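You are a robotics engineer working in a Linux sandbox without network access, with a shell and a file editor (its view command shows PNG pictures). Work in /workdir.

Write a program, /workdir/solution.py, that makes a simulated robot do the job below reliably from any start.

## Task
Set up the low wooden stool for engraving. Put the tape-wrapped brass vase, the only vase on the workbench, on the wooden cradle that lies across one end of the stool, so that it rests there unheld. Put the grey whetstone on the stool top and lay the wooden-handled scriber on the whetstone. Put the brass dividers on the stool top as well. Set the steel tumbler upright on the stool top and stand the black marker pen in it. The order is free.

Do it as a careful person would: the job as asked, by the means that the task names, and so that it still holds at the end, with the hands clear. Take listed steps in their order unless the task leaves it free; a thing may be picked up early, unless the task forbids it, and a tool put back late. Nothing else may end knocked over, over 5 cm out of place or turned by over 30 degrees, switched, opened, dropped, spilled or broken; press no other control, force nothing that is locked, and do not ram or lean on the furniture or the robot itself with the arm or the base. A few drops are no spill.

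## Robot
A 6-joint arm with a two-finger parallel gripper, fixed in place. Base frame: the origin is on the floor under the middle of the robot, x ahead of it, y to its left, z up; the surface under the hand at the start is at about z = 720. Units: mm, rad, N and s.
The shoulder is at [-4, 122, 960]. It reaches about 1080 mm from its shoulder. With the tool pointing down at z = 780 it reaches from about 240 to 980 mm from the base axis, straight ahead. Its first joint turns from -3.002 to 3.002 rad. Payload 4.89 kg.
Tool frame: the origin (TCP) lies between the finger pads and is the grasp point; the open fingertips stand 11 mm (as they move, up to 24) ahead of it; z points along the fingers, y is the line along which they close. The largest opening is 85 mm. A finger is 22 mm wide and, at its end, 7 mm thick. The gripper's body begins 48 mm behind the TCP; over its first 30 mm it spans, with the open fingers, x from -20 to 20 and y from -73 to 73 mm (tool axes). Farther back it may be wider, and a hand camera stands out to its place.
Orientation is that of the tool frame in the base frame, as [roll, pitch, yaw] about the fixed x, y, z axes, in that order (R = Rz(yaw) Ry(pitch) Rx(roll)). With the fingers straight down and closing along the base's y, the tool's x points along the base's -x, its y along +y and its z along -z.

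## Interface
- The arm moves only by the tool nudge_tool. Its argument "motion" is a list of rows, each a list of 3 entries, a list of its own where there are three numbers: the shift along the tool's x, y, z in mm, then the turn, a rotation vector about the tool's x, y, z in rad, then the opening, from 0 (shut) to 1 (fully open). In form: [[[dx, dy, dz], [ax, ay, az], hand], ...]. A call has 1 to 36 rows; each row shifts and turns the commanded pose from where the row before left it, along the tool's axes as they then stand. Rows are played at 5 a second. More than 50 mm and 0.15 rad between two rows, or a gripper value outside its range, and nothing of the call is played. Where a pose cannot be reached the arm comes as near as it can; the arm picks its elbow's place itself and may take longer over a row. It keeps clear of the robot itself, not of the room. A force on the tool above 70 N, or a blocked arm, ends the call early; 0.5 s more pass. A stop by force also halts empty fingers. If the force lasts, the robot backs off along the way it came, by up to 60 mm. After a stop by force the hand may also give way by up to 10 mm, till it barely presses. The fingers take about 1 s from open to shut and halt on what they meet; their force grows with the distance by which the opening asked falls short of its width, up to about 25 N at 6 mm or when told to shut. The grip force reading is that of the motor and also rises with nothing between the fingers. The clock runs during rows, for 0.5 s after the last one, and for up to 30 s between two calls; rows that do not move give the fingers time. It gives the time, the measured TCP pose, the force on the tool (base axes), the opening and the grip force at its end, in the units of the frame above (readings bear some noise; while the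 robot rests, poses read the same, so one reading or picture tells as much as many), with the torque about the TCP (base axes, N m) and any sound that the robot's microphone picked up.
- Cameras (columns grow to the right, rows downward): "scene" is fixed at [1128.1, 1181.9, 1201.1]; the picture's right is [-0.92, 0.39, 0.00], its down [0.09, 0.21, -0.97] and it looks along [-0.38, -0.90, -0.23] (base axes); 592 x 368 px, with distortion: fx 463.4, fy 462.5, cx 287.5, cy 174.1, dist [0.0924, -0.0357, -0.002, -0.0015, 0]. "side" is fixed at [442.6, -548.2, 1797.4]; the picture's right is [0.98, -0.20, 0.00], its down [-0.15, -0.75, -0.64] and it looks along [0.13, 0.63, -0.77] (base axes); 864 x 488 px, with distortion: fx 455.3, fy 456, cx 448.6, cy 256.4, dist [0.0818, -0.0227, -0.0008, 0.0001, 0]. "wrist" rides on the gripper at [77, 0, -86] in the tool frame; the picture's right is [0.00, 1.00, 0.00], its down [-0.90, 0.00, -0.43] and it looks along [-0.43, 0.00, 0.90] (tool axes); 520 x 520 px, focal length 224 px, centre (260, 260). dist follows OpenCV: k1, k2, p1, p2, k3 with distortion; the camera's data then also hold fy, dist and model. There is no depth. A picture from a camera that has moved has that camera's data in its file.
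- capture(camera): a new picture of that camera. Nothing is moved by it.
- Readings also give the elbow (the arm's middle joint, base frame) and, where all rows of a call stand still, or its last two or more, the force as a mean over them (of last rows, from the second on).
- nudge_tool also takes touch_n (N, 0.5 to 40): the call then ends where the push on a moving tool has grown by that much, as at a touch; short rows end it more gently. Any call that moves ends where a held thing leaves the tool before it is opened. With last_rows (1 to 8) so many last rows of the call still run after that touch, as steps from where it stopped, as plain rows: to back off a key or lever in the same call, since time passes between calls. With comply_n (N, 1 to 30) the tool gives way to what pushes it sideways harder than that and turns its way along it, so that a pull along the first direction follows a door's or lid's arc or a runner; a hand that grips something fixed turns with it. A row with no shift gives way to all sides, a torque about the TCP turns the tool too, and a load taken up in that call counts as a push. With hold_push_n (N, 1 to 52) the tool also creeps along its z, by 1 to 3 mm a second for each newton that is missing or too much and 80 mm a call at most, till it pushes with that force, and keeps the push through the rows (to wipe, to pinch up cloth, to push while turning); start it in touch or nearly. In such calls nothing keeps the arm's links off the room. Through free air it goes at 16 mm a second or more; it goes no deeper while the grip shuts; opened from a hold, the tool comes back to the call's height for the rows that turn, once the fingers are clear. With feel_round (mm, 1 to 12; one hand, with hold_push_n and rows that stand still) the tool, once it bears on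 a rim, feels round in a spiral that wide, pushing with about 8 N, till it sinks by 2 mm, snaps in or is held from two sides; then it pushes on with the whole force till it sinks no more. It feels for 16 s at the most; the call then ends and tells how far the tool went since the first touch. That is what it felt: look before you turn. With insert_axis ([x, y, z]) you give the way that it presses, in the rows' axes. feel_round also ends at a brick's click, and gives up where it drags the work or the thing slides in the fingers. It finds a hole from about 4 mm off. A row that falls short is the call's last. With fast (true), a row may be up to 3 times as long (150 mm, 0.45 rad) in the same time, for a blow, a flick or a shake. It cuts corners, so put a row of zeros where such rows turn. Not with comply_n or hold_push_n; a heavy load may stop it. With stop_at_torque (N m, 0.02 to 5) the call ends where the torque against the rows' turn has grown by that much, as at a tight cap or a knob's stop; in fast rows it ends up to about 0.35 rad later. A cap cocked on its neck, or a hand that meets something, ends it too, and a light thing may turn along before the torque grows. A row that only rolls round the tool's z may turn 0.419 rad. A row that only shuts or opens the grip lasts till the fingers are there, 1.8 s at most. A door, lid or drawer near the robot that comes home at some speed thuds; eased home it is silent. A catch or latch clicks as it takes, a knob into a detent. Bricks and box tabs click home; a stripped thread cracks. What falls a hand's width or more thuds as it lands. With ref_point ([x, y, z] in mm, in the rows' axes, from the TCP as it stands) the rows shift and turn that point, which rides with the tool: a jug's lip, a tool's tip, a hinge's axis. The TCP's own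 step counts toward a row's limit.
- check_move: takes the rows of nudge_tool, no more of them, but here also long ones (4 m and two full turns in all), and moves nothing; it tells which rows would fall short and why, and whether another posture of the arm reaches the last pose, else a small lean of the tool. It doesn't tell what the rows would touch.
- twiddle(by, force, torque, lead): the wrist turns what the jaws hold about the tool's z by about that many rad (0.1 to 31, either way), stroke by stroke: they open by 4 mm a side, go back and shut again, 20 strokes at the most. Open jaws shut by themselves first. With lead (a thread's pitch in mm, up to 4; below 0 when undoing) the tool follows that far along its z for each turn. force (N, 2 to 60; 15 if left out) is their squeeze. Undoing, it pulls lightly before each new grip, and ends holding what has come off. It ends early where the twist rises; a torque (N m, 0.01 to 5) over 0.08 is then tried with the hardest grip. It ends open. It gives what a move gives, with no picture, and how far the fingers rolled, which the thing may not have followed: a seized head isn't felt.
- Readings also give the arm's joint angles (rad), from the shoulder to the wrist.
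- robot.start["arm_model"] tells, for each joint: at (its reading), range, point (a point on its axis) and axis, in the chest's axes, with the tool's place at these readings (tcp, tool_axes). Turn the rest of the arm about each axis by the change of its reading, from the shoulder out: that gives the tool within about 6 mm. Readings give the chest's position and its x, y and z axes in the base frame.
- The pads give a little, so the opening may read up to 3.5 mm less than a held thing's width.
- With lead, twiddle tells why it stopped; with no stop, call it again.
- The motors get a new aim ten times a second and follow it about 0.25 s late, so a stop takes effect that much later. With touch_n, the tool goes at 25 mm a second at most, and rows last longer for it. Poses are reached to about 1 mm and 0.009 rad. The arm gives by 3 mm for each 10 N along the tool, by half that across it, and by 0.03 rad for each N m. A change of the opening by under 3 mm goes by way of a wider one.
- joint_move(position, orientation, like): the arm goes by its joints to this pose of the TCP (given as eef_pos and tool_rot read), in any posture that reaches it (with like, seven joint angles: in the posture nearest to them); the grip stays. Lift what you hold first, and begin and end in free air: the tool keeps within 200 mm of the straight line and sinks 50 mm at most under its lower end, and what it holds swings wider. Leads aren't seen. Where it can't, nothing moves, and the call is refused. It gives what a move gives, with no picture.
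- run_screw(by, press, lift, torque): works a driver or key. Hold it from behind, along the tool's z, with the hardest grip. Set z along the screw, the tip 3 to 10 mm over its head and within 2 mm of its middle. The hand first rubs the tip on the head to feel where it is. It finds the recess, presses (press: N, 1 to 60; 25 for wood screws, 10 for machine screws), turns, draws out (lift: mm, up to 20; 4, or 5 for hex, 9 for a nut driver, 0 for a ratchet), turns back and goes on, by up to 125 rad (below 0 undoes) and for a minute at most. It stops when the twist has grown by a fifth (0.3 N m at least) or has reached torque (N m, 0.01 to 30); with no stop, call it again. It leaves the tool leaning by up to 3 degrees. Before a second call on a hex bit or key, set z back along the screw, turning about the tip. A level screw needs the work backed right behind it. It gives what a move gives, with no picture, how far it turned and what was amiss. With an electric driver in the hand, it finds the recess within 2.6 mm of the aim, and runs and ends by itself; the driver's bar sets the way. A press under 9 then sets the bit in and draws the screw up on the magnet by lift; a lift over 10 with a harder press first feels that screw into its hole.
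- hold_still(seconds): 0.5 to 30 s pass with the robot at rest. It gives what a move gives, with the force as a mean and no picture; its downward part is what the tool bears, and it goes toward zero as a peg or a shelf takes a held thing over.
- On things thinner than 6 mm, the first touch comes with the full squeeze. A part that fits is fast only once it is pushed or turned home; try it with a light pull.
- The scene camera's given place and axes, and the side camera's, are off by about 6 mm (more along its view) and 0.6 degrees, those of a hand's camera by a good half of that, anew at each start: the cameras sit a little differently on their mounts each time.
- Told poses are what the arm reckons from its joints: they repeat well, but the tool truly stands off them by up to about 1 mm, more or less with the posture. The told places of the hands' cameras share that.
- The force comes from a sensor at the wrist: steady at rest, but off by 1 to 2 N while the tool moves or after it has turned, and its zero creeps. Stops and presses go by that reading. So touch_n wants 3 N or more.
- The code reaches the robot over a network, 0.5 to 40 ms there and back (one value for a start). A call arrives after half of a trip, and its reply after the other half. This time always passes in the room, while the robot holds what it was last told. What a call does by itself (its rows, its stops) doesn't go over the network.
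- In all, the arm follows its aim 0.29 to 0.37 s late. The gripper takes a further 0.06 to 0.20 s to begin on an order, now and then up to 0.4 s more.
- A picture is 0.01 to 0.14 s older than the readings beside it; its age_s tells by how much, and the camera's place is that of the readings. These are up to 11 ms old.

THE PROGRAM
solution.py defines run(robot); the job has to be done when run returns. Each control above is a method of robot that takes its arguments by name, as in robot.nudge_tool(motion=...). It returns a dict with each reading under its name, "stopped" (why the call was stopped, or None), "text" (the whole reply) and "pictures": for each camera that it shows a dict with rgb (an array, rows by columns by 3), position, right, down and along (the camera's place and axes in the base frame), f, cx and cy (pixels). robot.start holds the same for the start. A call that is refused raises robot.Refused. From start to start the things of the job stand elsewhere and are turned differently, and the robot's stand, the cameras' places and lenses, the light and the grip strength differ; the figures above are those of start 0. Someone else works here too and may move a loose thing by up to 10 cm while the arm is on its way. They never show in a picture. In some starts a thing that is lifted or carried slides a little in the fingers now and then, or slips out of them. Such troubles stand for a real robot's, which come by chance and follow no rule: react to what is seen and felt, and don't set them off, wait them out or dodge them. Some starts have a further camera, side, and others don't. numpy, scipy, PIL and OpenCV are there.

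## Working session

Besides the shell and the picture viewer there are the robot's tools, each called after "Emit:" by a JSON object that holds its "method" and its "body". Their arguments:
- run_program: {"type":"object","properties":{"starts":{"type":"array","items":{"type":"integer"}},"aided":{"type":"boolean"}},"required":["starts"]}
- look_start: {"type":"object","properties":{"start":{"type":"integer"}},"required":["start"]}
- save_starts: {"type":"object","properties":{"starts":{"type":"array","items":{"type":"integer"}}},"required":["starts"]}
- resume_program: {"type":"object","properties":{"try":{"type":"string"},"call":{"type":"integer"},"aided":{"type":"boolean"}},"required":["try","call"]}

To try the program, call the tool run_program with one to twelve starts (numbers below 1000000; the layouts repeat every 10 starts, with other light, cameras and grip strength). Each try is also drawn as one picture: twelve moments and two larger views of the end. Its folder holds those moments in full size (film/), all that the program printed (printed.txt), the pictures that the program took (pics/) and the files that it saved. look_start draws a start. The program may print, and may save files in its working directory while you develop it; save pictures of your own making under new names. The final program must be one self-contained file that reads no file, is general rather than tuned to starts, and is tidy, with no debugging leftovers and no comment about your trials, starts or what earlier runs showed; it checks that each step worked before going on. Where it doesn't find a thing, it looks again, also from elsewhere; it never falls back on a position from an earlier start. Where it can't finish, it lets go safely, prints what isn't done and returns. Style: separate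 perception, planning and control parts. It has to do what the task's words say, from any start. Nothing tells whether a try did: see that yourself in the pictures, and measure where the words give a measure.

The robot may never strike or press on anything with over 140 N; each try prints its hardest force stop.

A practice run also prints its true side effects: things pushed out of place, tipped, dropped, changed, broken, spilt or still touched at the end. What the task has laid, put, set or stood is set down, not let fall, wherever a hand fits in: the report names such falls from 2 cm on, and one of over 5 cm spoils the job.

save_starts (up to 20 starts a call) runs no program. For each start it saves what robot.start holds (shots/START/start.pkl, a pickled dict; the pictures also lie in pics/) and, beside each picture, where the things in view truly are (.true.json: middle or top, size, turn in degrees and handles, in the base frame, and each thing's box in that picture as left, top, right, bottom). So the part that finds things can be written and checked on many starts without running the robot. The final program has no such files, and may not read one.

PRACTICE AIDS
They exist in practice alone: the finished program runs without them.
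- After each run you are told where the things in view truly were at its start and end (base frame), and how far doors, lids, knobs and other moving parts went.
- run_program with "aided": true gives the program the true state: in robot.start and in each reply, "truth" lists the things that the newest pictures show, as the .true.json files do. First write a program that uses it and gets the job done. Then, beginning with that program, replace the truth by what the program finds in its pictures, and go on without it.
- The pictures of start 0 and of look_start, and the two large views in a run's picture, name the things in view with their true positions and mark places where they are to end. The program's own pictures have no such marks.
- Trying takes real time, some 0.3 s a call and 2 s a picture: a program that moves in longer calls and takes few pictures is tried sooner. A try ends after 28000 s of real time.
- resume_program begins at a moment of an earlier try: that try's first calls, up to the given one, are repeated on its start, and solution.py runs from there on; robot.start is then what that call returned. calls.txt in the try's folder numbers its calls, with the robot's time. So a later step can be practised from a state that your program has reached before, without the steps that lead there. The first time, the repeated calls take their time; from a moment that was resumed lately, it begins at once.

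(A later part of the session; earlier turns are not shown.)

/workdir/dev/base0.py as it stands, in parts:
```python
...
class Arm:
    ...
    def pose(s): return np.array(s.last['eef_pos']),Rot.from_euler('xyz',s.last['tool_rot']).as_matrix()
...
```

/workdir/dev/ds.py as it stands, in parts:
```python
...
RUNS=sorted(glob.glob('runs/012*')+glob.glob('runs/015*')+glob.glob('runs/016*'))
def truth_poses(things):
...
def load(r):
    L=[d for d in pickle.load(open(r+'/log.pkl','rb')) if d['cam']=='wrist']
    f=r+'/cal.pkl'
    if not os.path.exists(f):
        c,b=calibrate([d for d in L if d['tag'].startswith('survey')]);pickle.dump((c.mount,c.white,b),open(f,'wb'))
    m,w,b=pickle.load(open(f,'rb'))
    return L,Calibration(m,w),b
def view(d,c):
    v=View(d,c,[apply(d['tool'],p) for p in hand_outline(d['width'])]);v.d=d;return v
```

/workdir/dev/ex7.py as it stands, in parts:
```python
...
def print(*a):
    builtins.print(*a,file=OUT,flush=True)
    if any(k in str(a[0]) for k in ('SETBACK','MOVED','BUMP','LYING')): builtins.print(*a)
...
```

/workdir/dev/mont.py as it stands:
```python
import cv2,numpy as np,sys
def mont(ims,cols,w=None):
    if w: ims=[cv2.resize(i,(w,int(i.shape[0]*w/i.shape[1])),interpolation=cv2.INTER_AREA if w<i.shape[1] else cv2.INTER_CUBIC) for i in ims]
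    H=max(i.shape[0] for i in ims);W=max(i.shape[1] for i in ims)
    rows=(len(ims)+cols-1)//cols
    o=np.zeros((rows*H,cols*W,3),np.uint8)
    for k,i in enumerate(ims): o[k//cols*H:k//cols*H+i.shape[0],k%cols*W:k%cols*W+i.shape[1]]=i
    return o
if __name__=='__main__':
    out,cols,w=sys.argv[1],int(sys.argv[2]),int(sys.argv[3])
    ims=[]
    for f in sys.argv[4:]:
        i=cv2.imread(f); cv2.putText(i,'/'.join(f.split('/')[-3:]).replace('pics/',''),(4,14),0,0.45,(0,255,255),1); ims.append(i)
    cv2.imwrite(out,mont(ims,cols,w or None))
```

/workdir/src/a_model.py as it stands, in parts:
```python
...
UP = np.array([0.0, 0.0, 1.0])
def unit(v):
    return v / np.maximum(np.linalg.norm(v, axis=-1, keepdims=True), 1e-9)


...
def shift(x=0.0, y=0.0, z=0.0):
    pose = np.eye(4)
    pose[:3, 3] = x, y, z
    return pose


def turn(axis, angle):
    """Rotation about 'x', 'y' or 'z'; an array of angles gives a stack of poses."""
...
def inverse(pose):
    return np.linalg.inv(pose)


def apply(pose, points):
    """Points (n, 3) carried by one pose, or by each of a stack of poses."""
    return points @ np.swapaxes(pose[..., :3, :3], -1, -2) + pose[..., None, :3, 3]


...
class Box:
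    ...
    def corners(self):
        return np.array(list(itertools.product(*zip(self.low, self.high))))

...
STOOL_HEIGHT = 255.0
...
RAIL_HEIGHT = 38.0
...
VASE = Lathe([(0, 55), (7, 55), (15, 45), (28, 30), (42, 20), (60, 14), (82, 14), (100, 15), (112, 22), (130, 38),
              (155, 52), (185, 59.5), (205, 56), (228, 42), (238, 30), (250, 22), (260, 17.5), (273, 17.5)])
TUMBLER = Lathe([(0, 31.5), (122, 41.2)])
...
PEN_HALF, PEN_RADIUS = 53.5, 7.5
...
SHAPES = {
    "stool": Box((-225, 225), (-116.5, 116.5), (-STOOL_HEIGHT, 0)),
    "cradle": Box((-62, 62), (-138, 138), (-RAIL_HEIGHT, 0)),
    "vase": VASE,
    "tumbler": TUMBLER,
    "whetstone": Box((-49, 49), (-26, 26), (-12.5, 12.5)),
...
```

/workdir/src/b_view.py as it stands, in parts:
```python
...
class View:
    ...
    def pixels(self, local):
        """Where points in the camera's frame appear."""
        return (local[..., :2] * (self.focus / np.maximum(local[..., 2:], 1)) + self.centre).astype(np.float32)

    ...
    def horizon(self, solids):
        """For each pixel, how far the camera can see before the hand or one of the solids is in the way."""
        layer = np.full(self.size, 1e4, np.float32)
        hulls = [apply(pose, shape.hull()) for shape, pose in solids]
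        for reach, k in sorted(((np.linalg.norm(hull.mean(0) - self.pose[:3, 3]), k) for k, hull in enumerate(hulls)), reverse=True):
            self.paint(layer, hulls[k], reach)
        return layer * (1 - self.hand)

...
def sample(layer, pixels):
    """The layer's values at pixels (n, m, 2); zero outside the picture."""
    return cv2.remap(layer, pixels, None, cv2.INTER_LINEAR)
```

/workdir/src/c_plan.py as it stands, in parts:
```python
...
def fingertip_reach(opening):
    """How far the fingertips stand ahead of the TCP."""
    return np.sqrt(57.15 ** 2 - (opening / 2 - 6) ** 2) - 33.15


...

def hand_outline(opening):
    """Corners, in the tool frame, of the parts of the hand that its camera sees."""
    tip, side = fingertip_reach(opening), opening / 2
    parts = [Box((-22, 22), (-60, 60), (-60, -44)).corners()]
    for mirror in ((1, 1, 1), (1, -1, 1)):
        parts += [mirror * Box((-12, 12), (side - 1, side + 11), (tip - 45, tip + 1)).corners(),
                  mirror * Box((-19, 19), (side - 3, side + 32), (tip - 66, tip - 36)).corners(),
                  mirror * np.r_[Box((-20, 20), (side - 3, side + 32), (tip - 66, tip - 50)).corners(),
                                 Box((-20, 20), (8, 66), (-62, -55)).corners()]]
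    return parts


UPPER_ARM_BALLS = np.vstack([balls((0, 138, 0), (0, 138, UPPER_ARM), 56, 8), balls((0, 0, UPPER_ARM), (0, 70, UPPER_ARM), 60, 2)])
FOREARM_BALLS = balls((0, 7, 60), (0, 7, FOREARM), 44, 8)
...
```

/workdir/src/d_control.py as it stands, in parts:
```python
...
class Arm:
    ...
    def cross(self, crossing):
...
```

View /workdir/tmp/a.png

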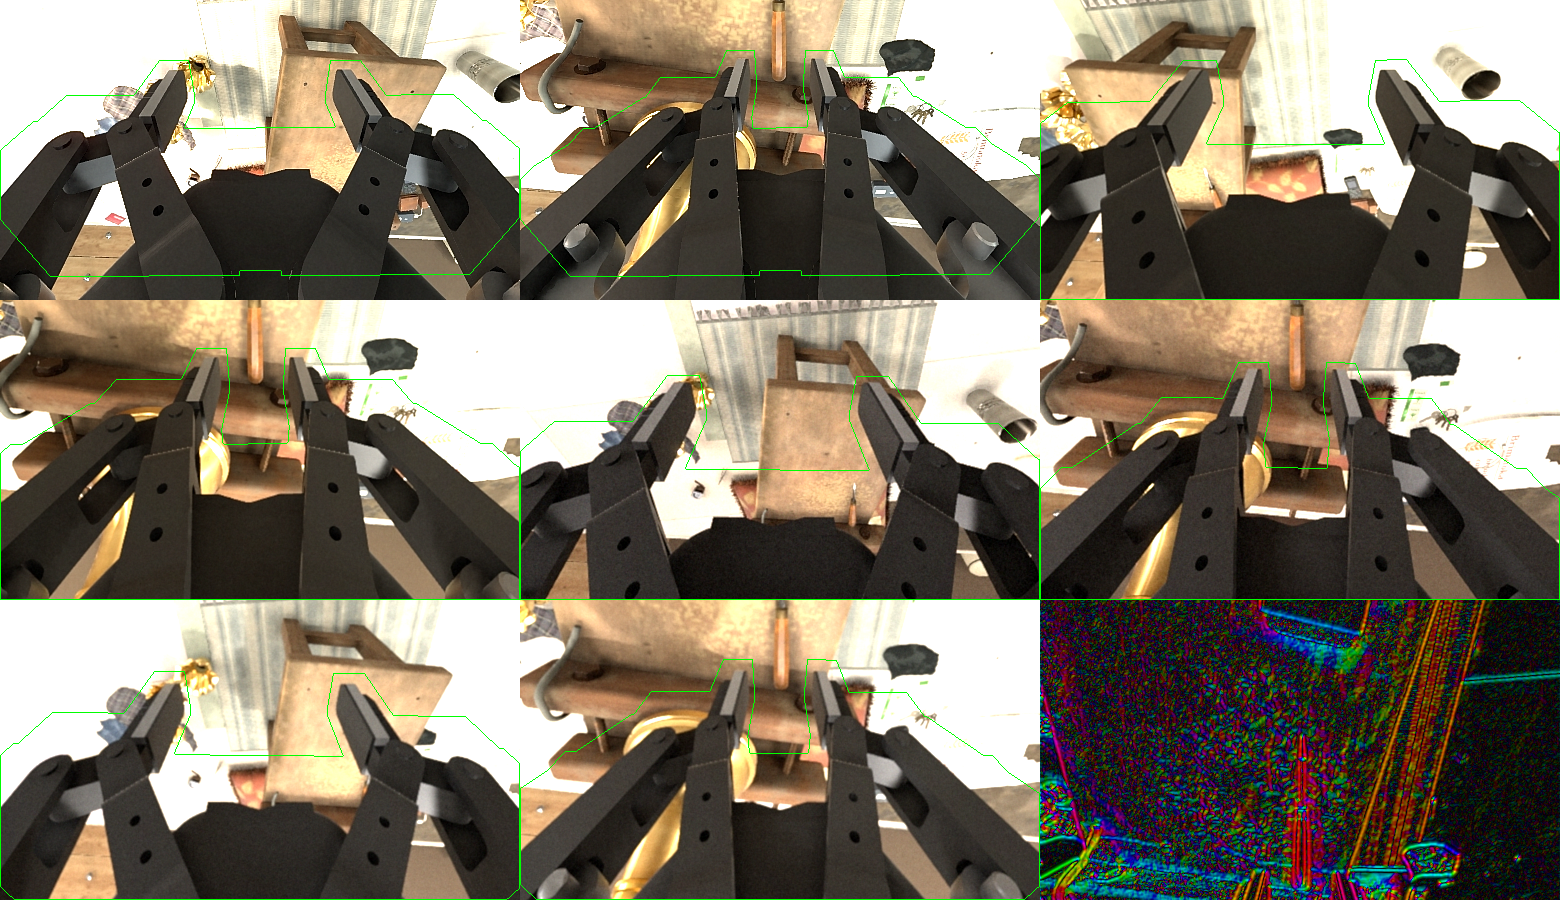

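```bash
cd /workdir; python3 - <<'E'
s=open('/workdir/src/c_plan.py').read()
a=s.index('def hand_outline');b=s.index('UPPER_ARM_BALLS = ')
s=s[:a]+'''def hand_outline(opening):
    """Corners, in the tool frame, of the parts of the hand that its camera sees."""
    tip, side = fingertip_reach(opening), opening / 2
    palm = Box((-22, 22), (-75, 75), (-110, -60)).corners()
    finger = Box((-11, 11), (side, side + 9), (tip - 45, tip)).corners()
    links = np.r_[Box((-18, 18), (side + 1, side + 26), (tip - 60, tip - 40)).corners(), Box((-18, 18), (15, 75), (-90, -64)).corners()]
    return [palm] + [part * (1, mirror, 1) for part in (finger, links) for mirror in (1, -1)]


'''+s[b:]
open('/workdir/src/c_plan.py','w').write(s)
E
cat > tmp/t.py <<'E'
exec(open('dev/ds.py').read())
def g(x,y,z): return np.array(list(itertools.product(x,y,z)),float)
lin=np.linspace
PR={'stone':('whetstone',g(lin(-38,38,6),lin(-17,17,4),[12.5])),
'black':('pen',g([-45,-35,-25,-15,-5,26,36,44],[-3,0,3],[4])),'band':('pen',g([9,11,13],[-3,0,3],[5])),
'handle':('scriber',g(lin(-58,-5,8),[-2,0,2],[3])),'shaft':('scriber',g(lin(18,44,6),[0],[0])),
'leg':('dividers',g(lin(-40,30,8),[-5,5],[3])),'head':('dividers',g(lin(-102,-52,8),[-6,6],[3])),
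'top':('stool',g(lin(-200,40,8),lin(-95,95,6),[0])),'rail':('cradle',g([-45,45],lin(-70,100,8),[0])),
'vase':('vase',g([-8,8],[-8,8],lin(20,220,8))),'mouth':('tumbler',g(lin(-24,24,4),lin(-24,24,4),[122])),'steel':('tumbler',g([-14,14],[-14,14],lin(20,100,6))),
'mat':('stool',g(lin(-330,-260,4),lin(-100,150,8),[-252]))}
S={}
for r in RUNS:
    L,c,b=load(r)
    for d in L:
        t=d['tag'].split()
        if not(t[0]=='survey' or t[1] in('view','ready','after','final','resurvey')) if len(t)>1 else True: continue
        P=truth_poses(d['truth']);v=view(d,c)
        for k,(n,pts) in PR.items():
            if n not in P or P[n][2,3]<700: continue
            if k in('top','rail','mat') and t[0] not in('stool','cradle') or t[1]=='final' and k in('top','rail'): continue
            if k=='stone' and P[n][2,3]>900 and t[0]!='whetstone': continue
            if k in('black','band') and P[n][2,3]>900 or k=='mouth' and P[n][2,2]<.9 or k=='steel' and P[n][2,2]>.9: continue
            hz=v.horizon([(SHAPES[m],p) for m,p in P.items() if m!=n and m in('stool','vase','tumbler') and not(m=='stool' and P[n][2,3]>950)])
            loc=apply(inverse(v.pose)@P[n],pts);px=v.pixels(loc)[None];ok=(sample(hz,px)[0]>np.linalg.norm(loc,axis=1))&(loc[:,2]>30)&(np.linalg.norm(loc,axis=1)<600)
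            if ok.mean()>.7: S.setdefault(k+('_up' if P[n][2,3]>950 and n not in('stool','cradle') else ''),[]).append(sample(v.tones,px)[0][ok])
for k in sorted(S):
    a=np.concatenate(S[k]);print(f'{k:10s}{len(S[k]):4d}',*[np.percentile(a[:,i],(3,15,50,85,97)) for i in range(3)],np.percentile(a[:,2]/np.maximum(a[:,1],.05),(3,15,50,85,97)))
E
python3 tmp/t.py
```

```text
band       140 [-1.02 -0.55 -0.15  0.14  0.28] [-0.02  0.06  0.18  0.36  0.43] [0.01 0.03 0.07 0.11 0.13] [0.11 0.27 0.34 0.48 0.9 ]
black      128 [-1.56 -1.38 -1.07 -0.67 -0.37] [-0.13 -0.09 -0.05 -0.01  0.04] [-0.03 -0.02 -0.01  0.01  0.02] [-0.67 -0.39 -0.12  0.15  0.39]
handle_up  190 [-1.17 -0.88 -0.69 -0.5  -0.36] [0.25 0.35 0.52 0.66 0.77] [-0.04 -0.03 -0.01  0.01  0.04] [-0.15 -0.09 -0.02  0.02  0.05]
head       108 [-1.06 -0.82 -0.57 -0.16  0.06] [-0.09 -0.05 -0.01  0.05  0.27] [-0.01 -0.    0.01  0.02  0.06] [-0.27 -0.08  0.14  0.29  0.45]
head_up     48 [-1.04 -0.85 -0.53  0.07  0.27] [-0.13 -0.09 -0.02  0.03  0.16] [-0.01 -0.01  0.    0.02  0.04] [-0.29 -0.15  0.09  0.26  0.43]
leg        106 [-1.16 -0.89 -0.67 -0.42 -0.14] [0.18 0.32 0.45 0.66 0.82] [0.02 0.05 0.09 0.17 0.22] [0.08 0.15 0.21 0.26 0.31]
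leg_up      64 [-1.38 -0.96 -0.7  -0.34  0.09] [0.27 0.52 0.63 0.73 0.86] [0.07 0.12 0.16 0.19 0.24] [0.18 0.22 0.25 0.28 0.42]
mouth       63 [-2.68 -2.29 -1.78 -1.08 -0.59] [0.02 0.1  0.17 0.24 0.31] [-0.04 -0.    0.02  0.05  0.08] [-0.31 -0.    0.15  0.29  0.47]
mouth_up    36 [-2.61 -2.34 -1.8  -1.05 -0.4 ] [-0.    0.09  0.18  0.33  0.42] [-0.04 -0.01  0.02  0.05  0.08] [-0.33 -0.05  0.13  0.27  0.48]
rail        20 [-0.82 -0.73 -0.65 -0.56 -0.49] [0.32 0.36 0.43 0.48 0.51] [-0.03 -0.02 -0.01 -0.    0.01] [-0.08 -0.06 -0.03 -0.    0.02]
shaft_up   175 [-1.29 -1.06 -0.84 -0.6  -0.44] [-0.05 -0.01  0.05  0.2   0.27] [-0.02 -0.01  0.    0.01  0.03] [-0.38 -0.21  0.01  0.12  0.31]
steel       14 [-1.45 -1.   -0.64 -0.18  0.13] [-0.07 -0.03  0.05  0.09  0.12] [-0.01 -0.    0.01  0.02  0.04] [-0.29 -0.01  0.19  0.35  0.49]
stone       87 [-0.75 -0.57 -0.49 -0.43 -0.37] [0.05 0.08 0.1  0.12 0.12] [0.01 0.02 0.03 0.03 0.04] [0.11 0.19 0.26 0.35 0.49]
stone_up    20 [-0.56 -0.5  -0.43 -0.37 -0.3 ] [0.02 0.05 0.08 0.1  0.11] [0.01 0.01 0.02 0.03 0.03] [0.1  0.18 0.27 0.36 0.49]
top         10 [-0.66 -0.59 -0.47 -0.37 -0.29] [0.24 0.27 0.31 0.34 0.37] [-0.    0.    0.01  0.03  0.06] [-0.01  0.01  0.05  0.1   0.17]
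vase        67 [-2.5  -2.3  -0.57 -0.19  0.14] [0.06 0.39 0.62 0.81 0.94] [-0.01  0.04  0.13  0.21  0.24] [-0.03  0.1   0.23  0.3   0.6 ]
vase_up     44 [-1.11 -0.93 -0.65 -0.34  0.07] [0.2  0.41 0.64 1.   1.16] [0.03 0.07 0.13 0.22 0.26] [0.09 0.15 0.21 0.25 0.3 ]
```

```bash
cd /workdir; cat >> dev/ds.py <<'E'
def ortho(v,P,z,nx,ny,res,grid=True):
    g=np.stack(np.broadcast_arrays((np.arange(nx)-(nx-1)/2)[None]*res,-(np.arange(ny)-(ny-1)/2)[:,None]*res,z),-1).astype(float)
    im=cv2.remap(v.d['rgb'][...,::-1],v.pixels(apply(inverse(v.pose)@P,g)),None,cv2.INTER_CUBIC).copy()
    for k in range(-400,401,10) if grid else ():
        a=int(round((nx-1)/2+k/res))
        if k%50==0: cv2.putText(im,str(k),(a-8,12),0,.35,(0,255,0))
        for k2 in range(-400,401,10): cv2.circle(im,(a,int(round((ny-1)/2+k2/res))),1 if k%50==0 and k2%50==0 else 0,(255,255,0),-1)
    return im
E
cat > tmp/t.py <<'E'
exec(open('dev/ds.py').read())
ims=[]
for r in RUNS[2:]:
    L,c,b=load(r);D={d['tag']:d for d in L[::-1]}
    row=[]
    for n,tag,z,nx in (('dividers','dividers ready',2,640),('scriber','scriber ready',0,420),('pen','pen view',0,340),('whetstone','whetstone view',12.5,320)):
        if tag not in D: row.append(np.zeros((170,nx,3),np.uint8));continue
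        d=D[tag];row.append(ortho(view(d,c),truth_poses(d['truth'])[n],z,nx,170,.36))
    ims.append(np.hstack(row))
cv2.imwrite('tmp/a.png',np.vstack(ims))
ims=[]
for r in RUNS[2:8:2]:
    L,c,b=load(r);D={d['tag']:d for d in L[::-1]}
    d=D['cradle view'];a=ortho(view(d,c),truth_poses(d['truth'])['cradle'],0,400,640,.5)
    d=D['survey 8'];a2=ortho(view(d,c),truth_poses(d['truth'])['cradle'],0,400,640,.5)
    d=D['stool view'];b=ortho(view(d,c),truth_poses(d['truth'])['stool'],0,1000,640,.5);ims.append(np.hstack([a,a2,b]))
cv2.imwrite('tmp/b.png',np.vstack(ims))
E
python3 tmp/t.py
```

```text
(no output)
```

View /workdir/tmp/a.png

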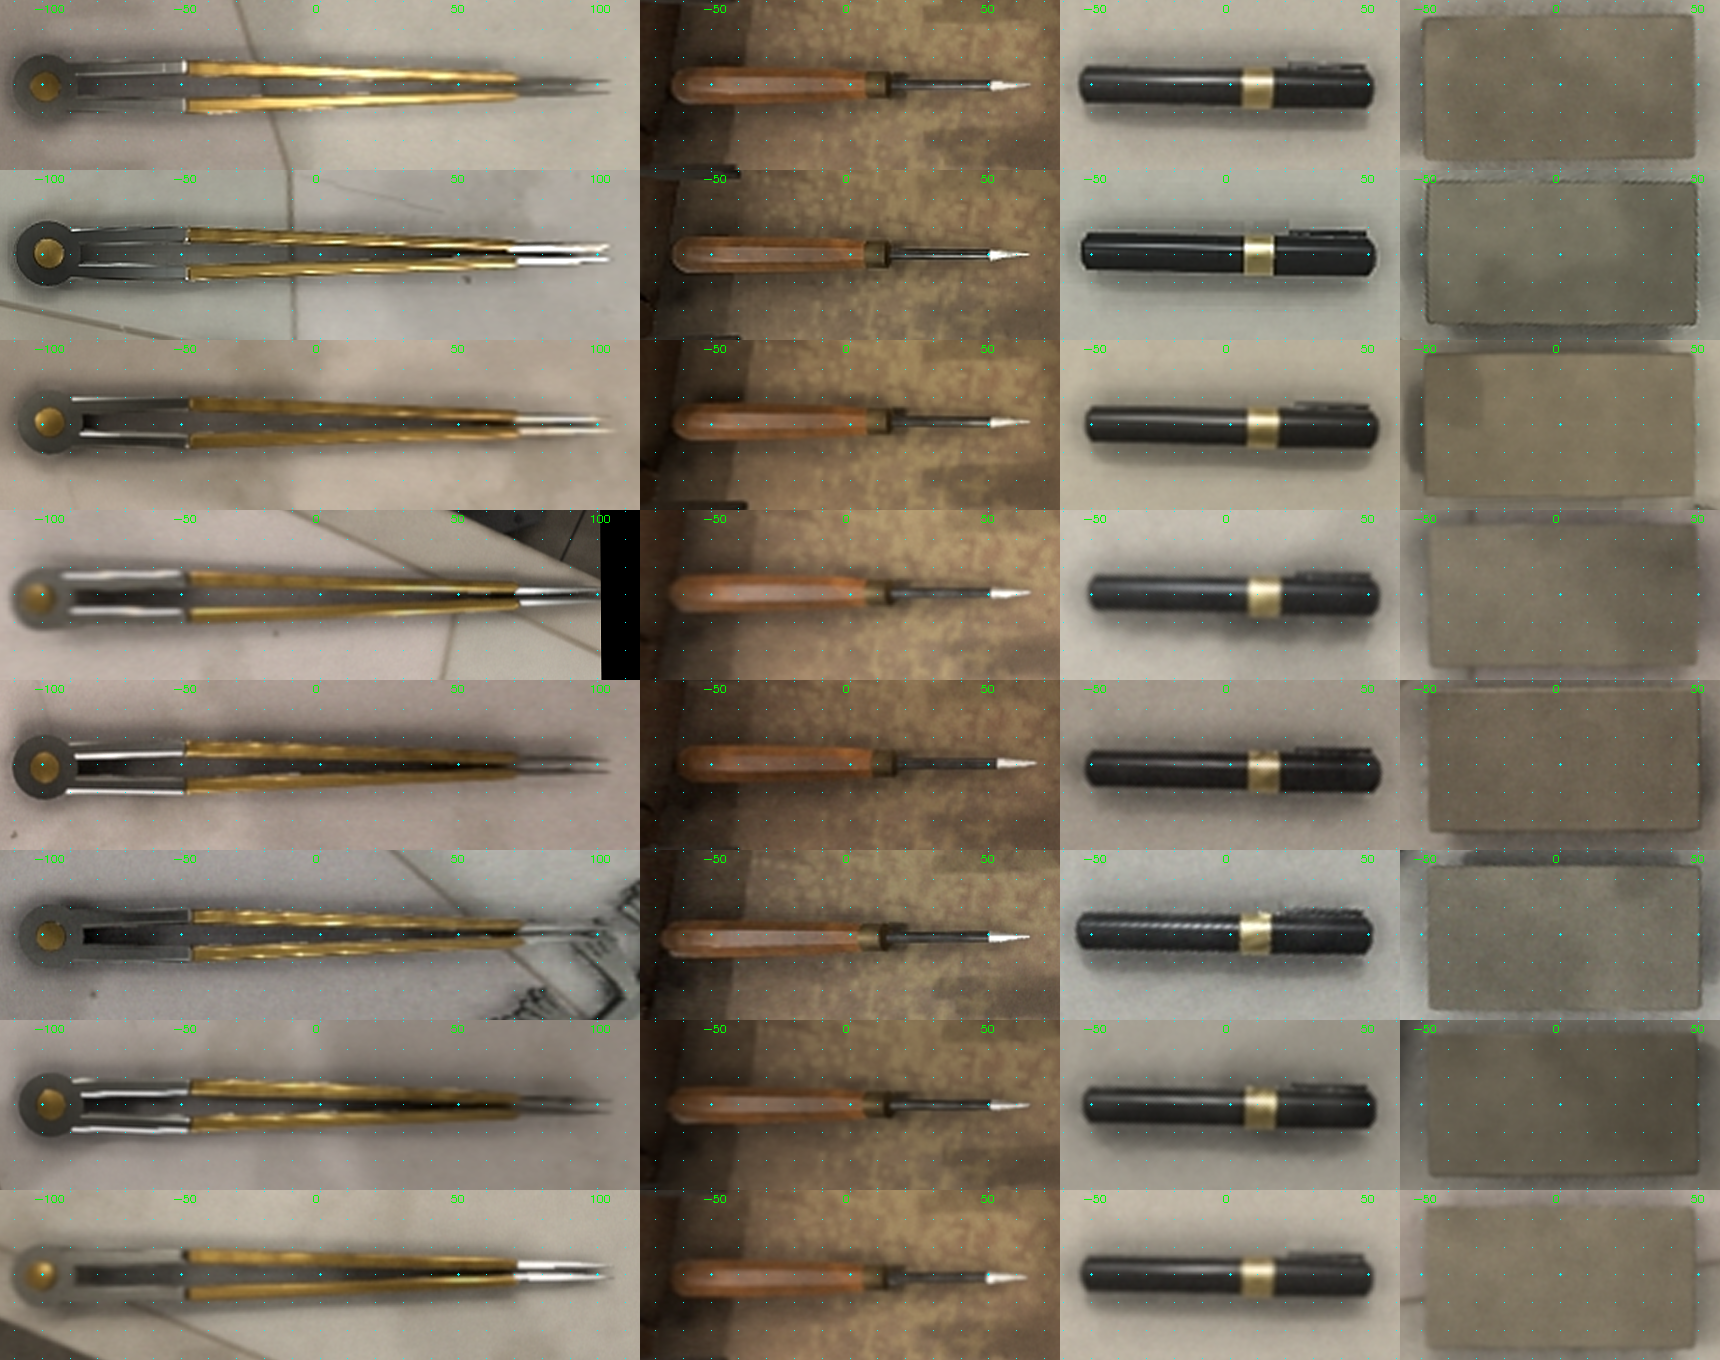

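View /workdir/tmp/b.png

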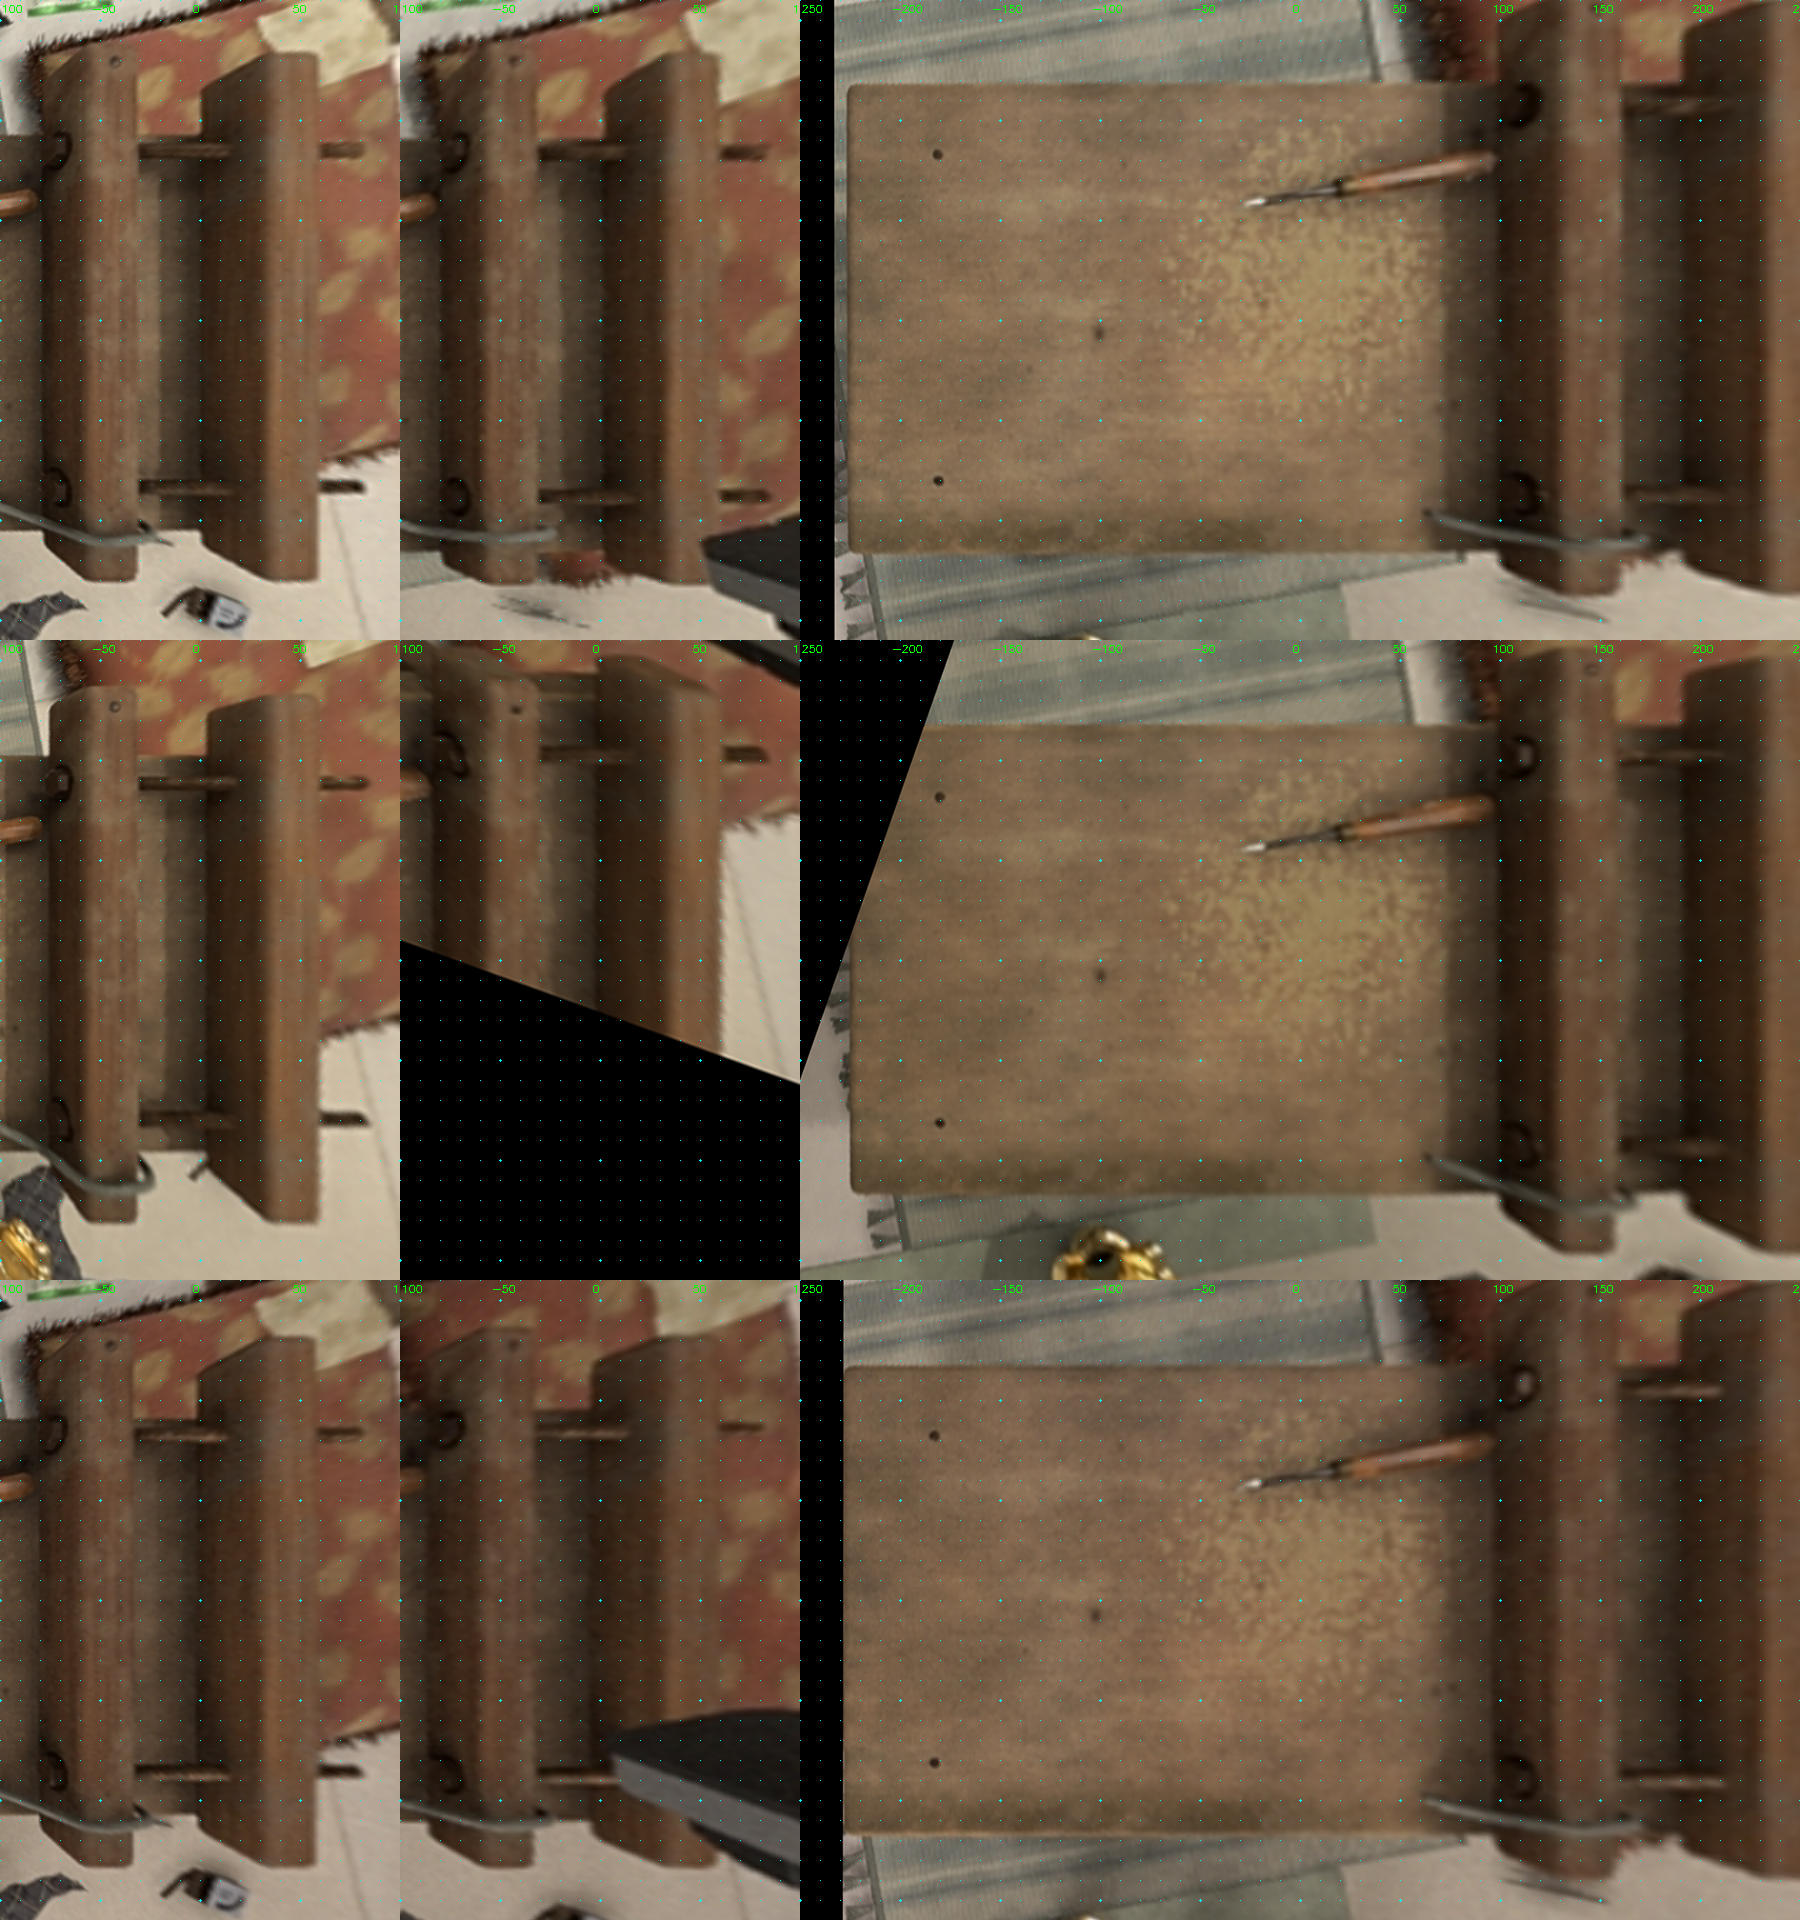

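```bash
cd /workdir; cat > src/b_look.py <<'E'
# Ranges of lightness, warmth and greenness, counted from the picture's white; and how far a colour may stray from them.
MATERIALS = {
    "brass": ((-1.5, 0.3), (0.33, 1.4), (0.075, 0.3)),
    "gilt": ((-0.8, 0.4), (0.1, 0.6), (0.045, 0.16)),
    "black": ((-3.5, -0.9), (-0.15, 0.04), (-0.03, 0.02)),
    "hollow": ((-3.5, -1.2), (-0.02, 0.6), (-0.03, 0.12)),
    "steel": ((-1.5, -0.45), (-0.12, 0.1), (-0.015, 0.02)),
    "stone": ((-0.75, -0.35), (0.05, 0.13), (0.015, 0.04)),
    "handle": ((-1.1, -0.35), (0.45, 0.85), (-0.05, 0.02)),
    "pale wood": ((-0.8, -0.15), (0.24, 0.4), (0.0, 0.06)),
    "dark wood": ((-0.9, -0.45), (0.35, 0.52), (-0.03, 0.01)),
}
TONE_SLACK = (0.12, 0.04, 0.015)


class Patch:
    """A flat part of a thing, seen from where its z points; or a rod along x, which shows any eye this profile.

    `depth` is how far inside and outside the outline its colour is compared.
    """

    def __init__(self, corners, material, depth, pose=np.eye(4), rod=False):
        self.material, self.depth, self.pose, self.rod = material, depth, pose, rod
        closed = np.c_[[*corners, corners[0]], np.zeros(len(corners) + 1)]
        way = np.r_[0, np.cumsum(np.linalg.norm(np.diff(closed, axis=0), axis=1))]
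        marks = np.arange(0.5, way[-1], max(4.0, way[-1] / 90))
        self.points = np.transpose([np.interp(marks, way, column) for column in closed.T]).astype(np.float32)
        self.tangents = unit(np.diff(closed, axis=0))[np.searchsorted(way, marks) - 1].astype(np.float32)

    def outline(self, cameras, stride):
        """Points, outward normals and weights along the outline; `cameras` carry the thing's frame into the camera's."""
        frames = cameras @ self.pose.astype(np.float32)
        eyes = -np.einsum("nji,nj->ni", frames[:, :3, :3], frames[:, :3, 3])
        if self.rod:
            frames = frames @ turn("x", np.arctan2(-eyes[:, 1], eyes[:, 2])).astype(np.float32)
        points = apply(frames, self.points[::stride])
        normals = np.cross(points, self.tangents[::stride] @ frames[:, :3, :3].swapaxes(1, 2))
        facing = -(frames[:, :3, 2] * unit(frames[:, :3, 3])).sum(-1)
        return points, normals, np.clip(4 * facing - 0.5, 0, 1)[:, None]


class Contour:
    """Where the curved side of a round thing turns away from the eye."""
    COUNT = 48

    def __init__(self, lathe, heights, material, depth):
        self.lathe, self.material, self.depth = lathe, material, depth
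        rings = lathe.rings(heights, 28)
        slope = (lathe.radius(heights + 4) - lathe.radius(heights - 4)) / 8
        self.points = rings.reshape(-1, 3).astype(np.float32)
        self.normals = unit(unit(rings * (1, 1, 0)) - slope[:, None, None] * UP).reshape(-1, 3).astype(np.float32)

    def outline(self, cameras, stride):
        eyes = -np.einsum("nji,nj->ni", cameras[:, :3, :3], cameras[:, :3, 3])
        slant = np.abs(eyes @ self.normals.T - (self.points * self.normals).sum(-1)) / np.linalg.norm(eyes, axis=1)[:, None]
        chosen = np.sort(np.argpartition(slant, self.COUNT, axis=1)[:, :self.COUNT])[:, ::stride]
        points, visible = self.points[chosen], np.take_along_axis(slant, chosen, 1) < 0.13
        if len(self.lathe.height) > 2:
            onward = points + np.float32([30, 60, 95, 135, 175])[:, None, None, None] * unit(eyes[:, None] - points)
            radius = np.interp(onward[..., 2], self.lathe.height, self.lathe.radii, left=0, right=0)
            visible &= (np.hypot(onward[..., 0], onward[..., 1]) > radius - 2).all(0)
        return apply(cameras, points), self.normals[chosen] @ cameras[:, :3, :3].swapaxes(1, 2), visible


def strip(*stations):
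    """Corners of a shape that is symmetric about x, from (x, half width) pairs."""
    return [(x, -half) for x, half in stations] + [(x, half) for x, half in stations[::-1]]


def disc(radius, x=0.0):
    return [(x + radius * np.cos(angle), radius * np.sin(angle)) for angle in np.arange(36) * np.pi / 18]


@dataclass
class Look:
    """How a thing looks in one way of resting: its pose over the spot, and its parts, the most telling one first."""
    rest: np.ndarray
    parts: list
    probes: tuple  # points that show the first part's material from any side, however the thing is turned
    step: float    # of the search, over the surface
    turns: int     # how many headings the search tries
    period: float = 2 * np.pi


def stone_look(roll, length, width, height):
    face = Patch(strip((-length / 2, width / 2), (length / 2, width / 2)), "stone", 7, inverse(roll) @ shift(z=height / 2))
    return Look(shift(z=height / 2) @ roll, [face], (height,), 7, 16, np.pi)


VASE_PARTS = [Contour(VASE, np.r_[3, 15:260:11.0], "brass", 8), Patch(disc(14), "hollow", 5, shift(z=273))]
TUMBLER_MOUTH = Patch(disc(41), "hollow", 7, shift(z=122))
TUMBLER_BASE = Patch(disc(31), "steel", 7, FINGERS_UP := turn("y", np.pi))
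TUMBLER_SIDE = Contour(TUMBLER, np.arange(5, 120, 7.0), "steel", 7)
TUMBLER_ENDS = Patch(strip((0, 31.5), (122, 41.2)), "steel", 7, turn("y", -np.pi / 2), rod=True)
LOOKS = {
    "stool": [Look(shift(z=STOOL_HEIGHT), [Patch(strip((-225, 116.5), (225, 116.5)), "pale wood", 22)], (STOOL_HEIGHT,), 20, 30, np.pi)],
    "cradle": [Look(shift(z=RAIL_HEIGHT), [Patch(strip((x - 14, 132), (x + 14, 132)), "dark wood", 9) for x in (-45, 45)],
                    (), 8, 30, np.pi)],
    "vase": [Look(np.eye(4), VASE_PARTS, (140, 200), 8, 1),
             Look(shift(-136, 0, 55) @ turn("y", np.pi / 2 - 0.024), VASE_PARTS, (57,), 12, 30)],
    "tumbler": [Look(np.eye(4), [TUMBLER_MOUTH, TUMBLER_SIDE], (122,), 6, 1),
                Look(shift(-61, 0, 31.4) @ turn("y", np.pi / 2 - 0.079), [TUMBLER_SIDE, TUMBLER_MOUTH, TUMBLER_BASE], (36,), 9, 24),
                Look(shift(z=122) @ turn("y", np.pi), [TUMBLER_SIDE, TUMBLER_BASE], (60, 110), 6, 1)],
    "whetstone": [stone_look(np.eye(4), 98, 52, 25), stone_look(turn("x", np.pi / 2), 98, 25, 52)],
    "scriber": [Look(shift(z=6), [Patch(strip((-62, 6.3), (-30, 6.3), (5, 4.8)), "handle", 4, rod=True),
                                  Patch(strip((15, 2), (50, 2)), "steel", 2, rod=True)], (6,), 4, 48)],
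    "dividers": [Look(shift(z=4), [Patch(strip((-48, 9.5), (71, 4.5)), "brass", 3, shift(z=2)),
                                   Patch(strip((-87, 10), (-48, 9.5)), "steel", 4, shift(z=2)),
                                   Patch(disc(12, -99), "steel", 4, shift(z=3))], (6,), 4, 60)],
    "pen": [Look(shift(z=PEN_RADIUS), [Patch(strip((-53, 6.3), (6, 6.8)), "black", 4, rod=True),
                                       Patch(strip((6, 7), (17, 7)), "gilt", 4, rod=True),
                                       Patch(strip((17, 7.3), (54, 7)), "black", 4, rod=True)], (PEN_RADIUS,), 4, 36)],
}


E
echo
```

```text
(no output)
```

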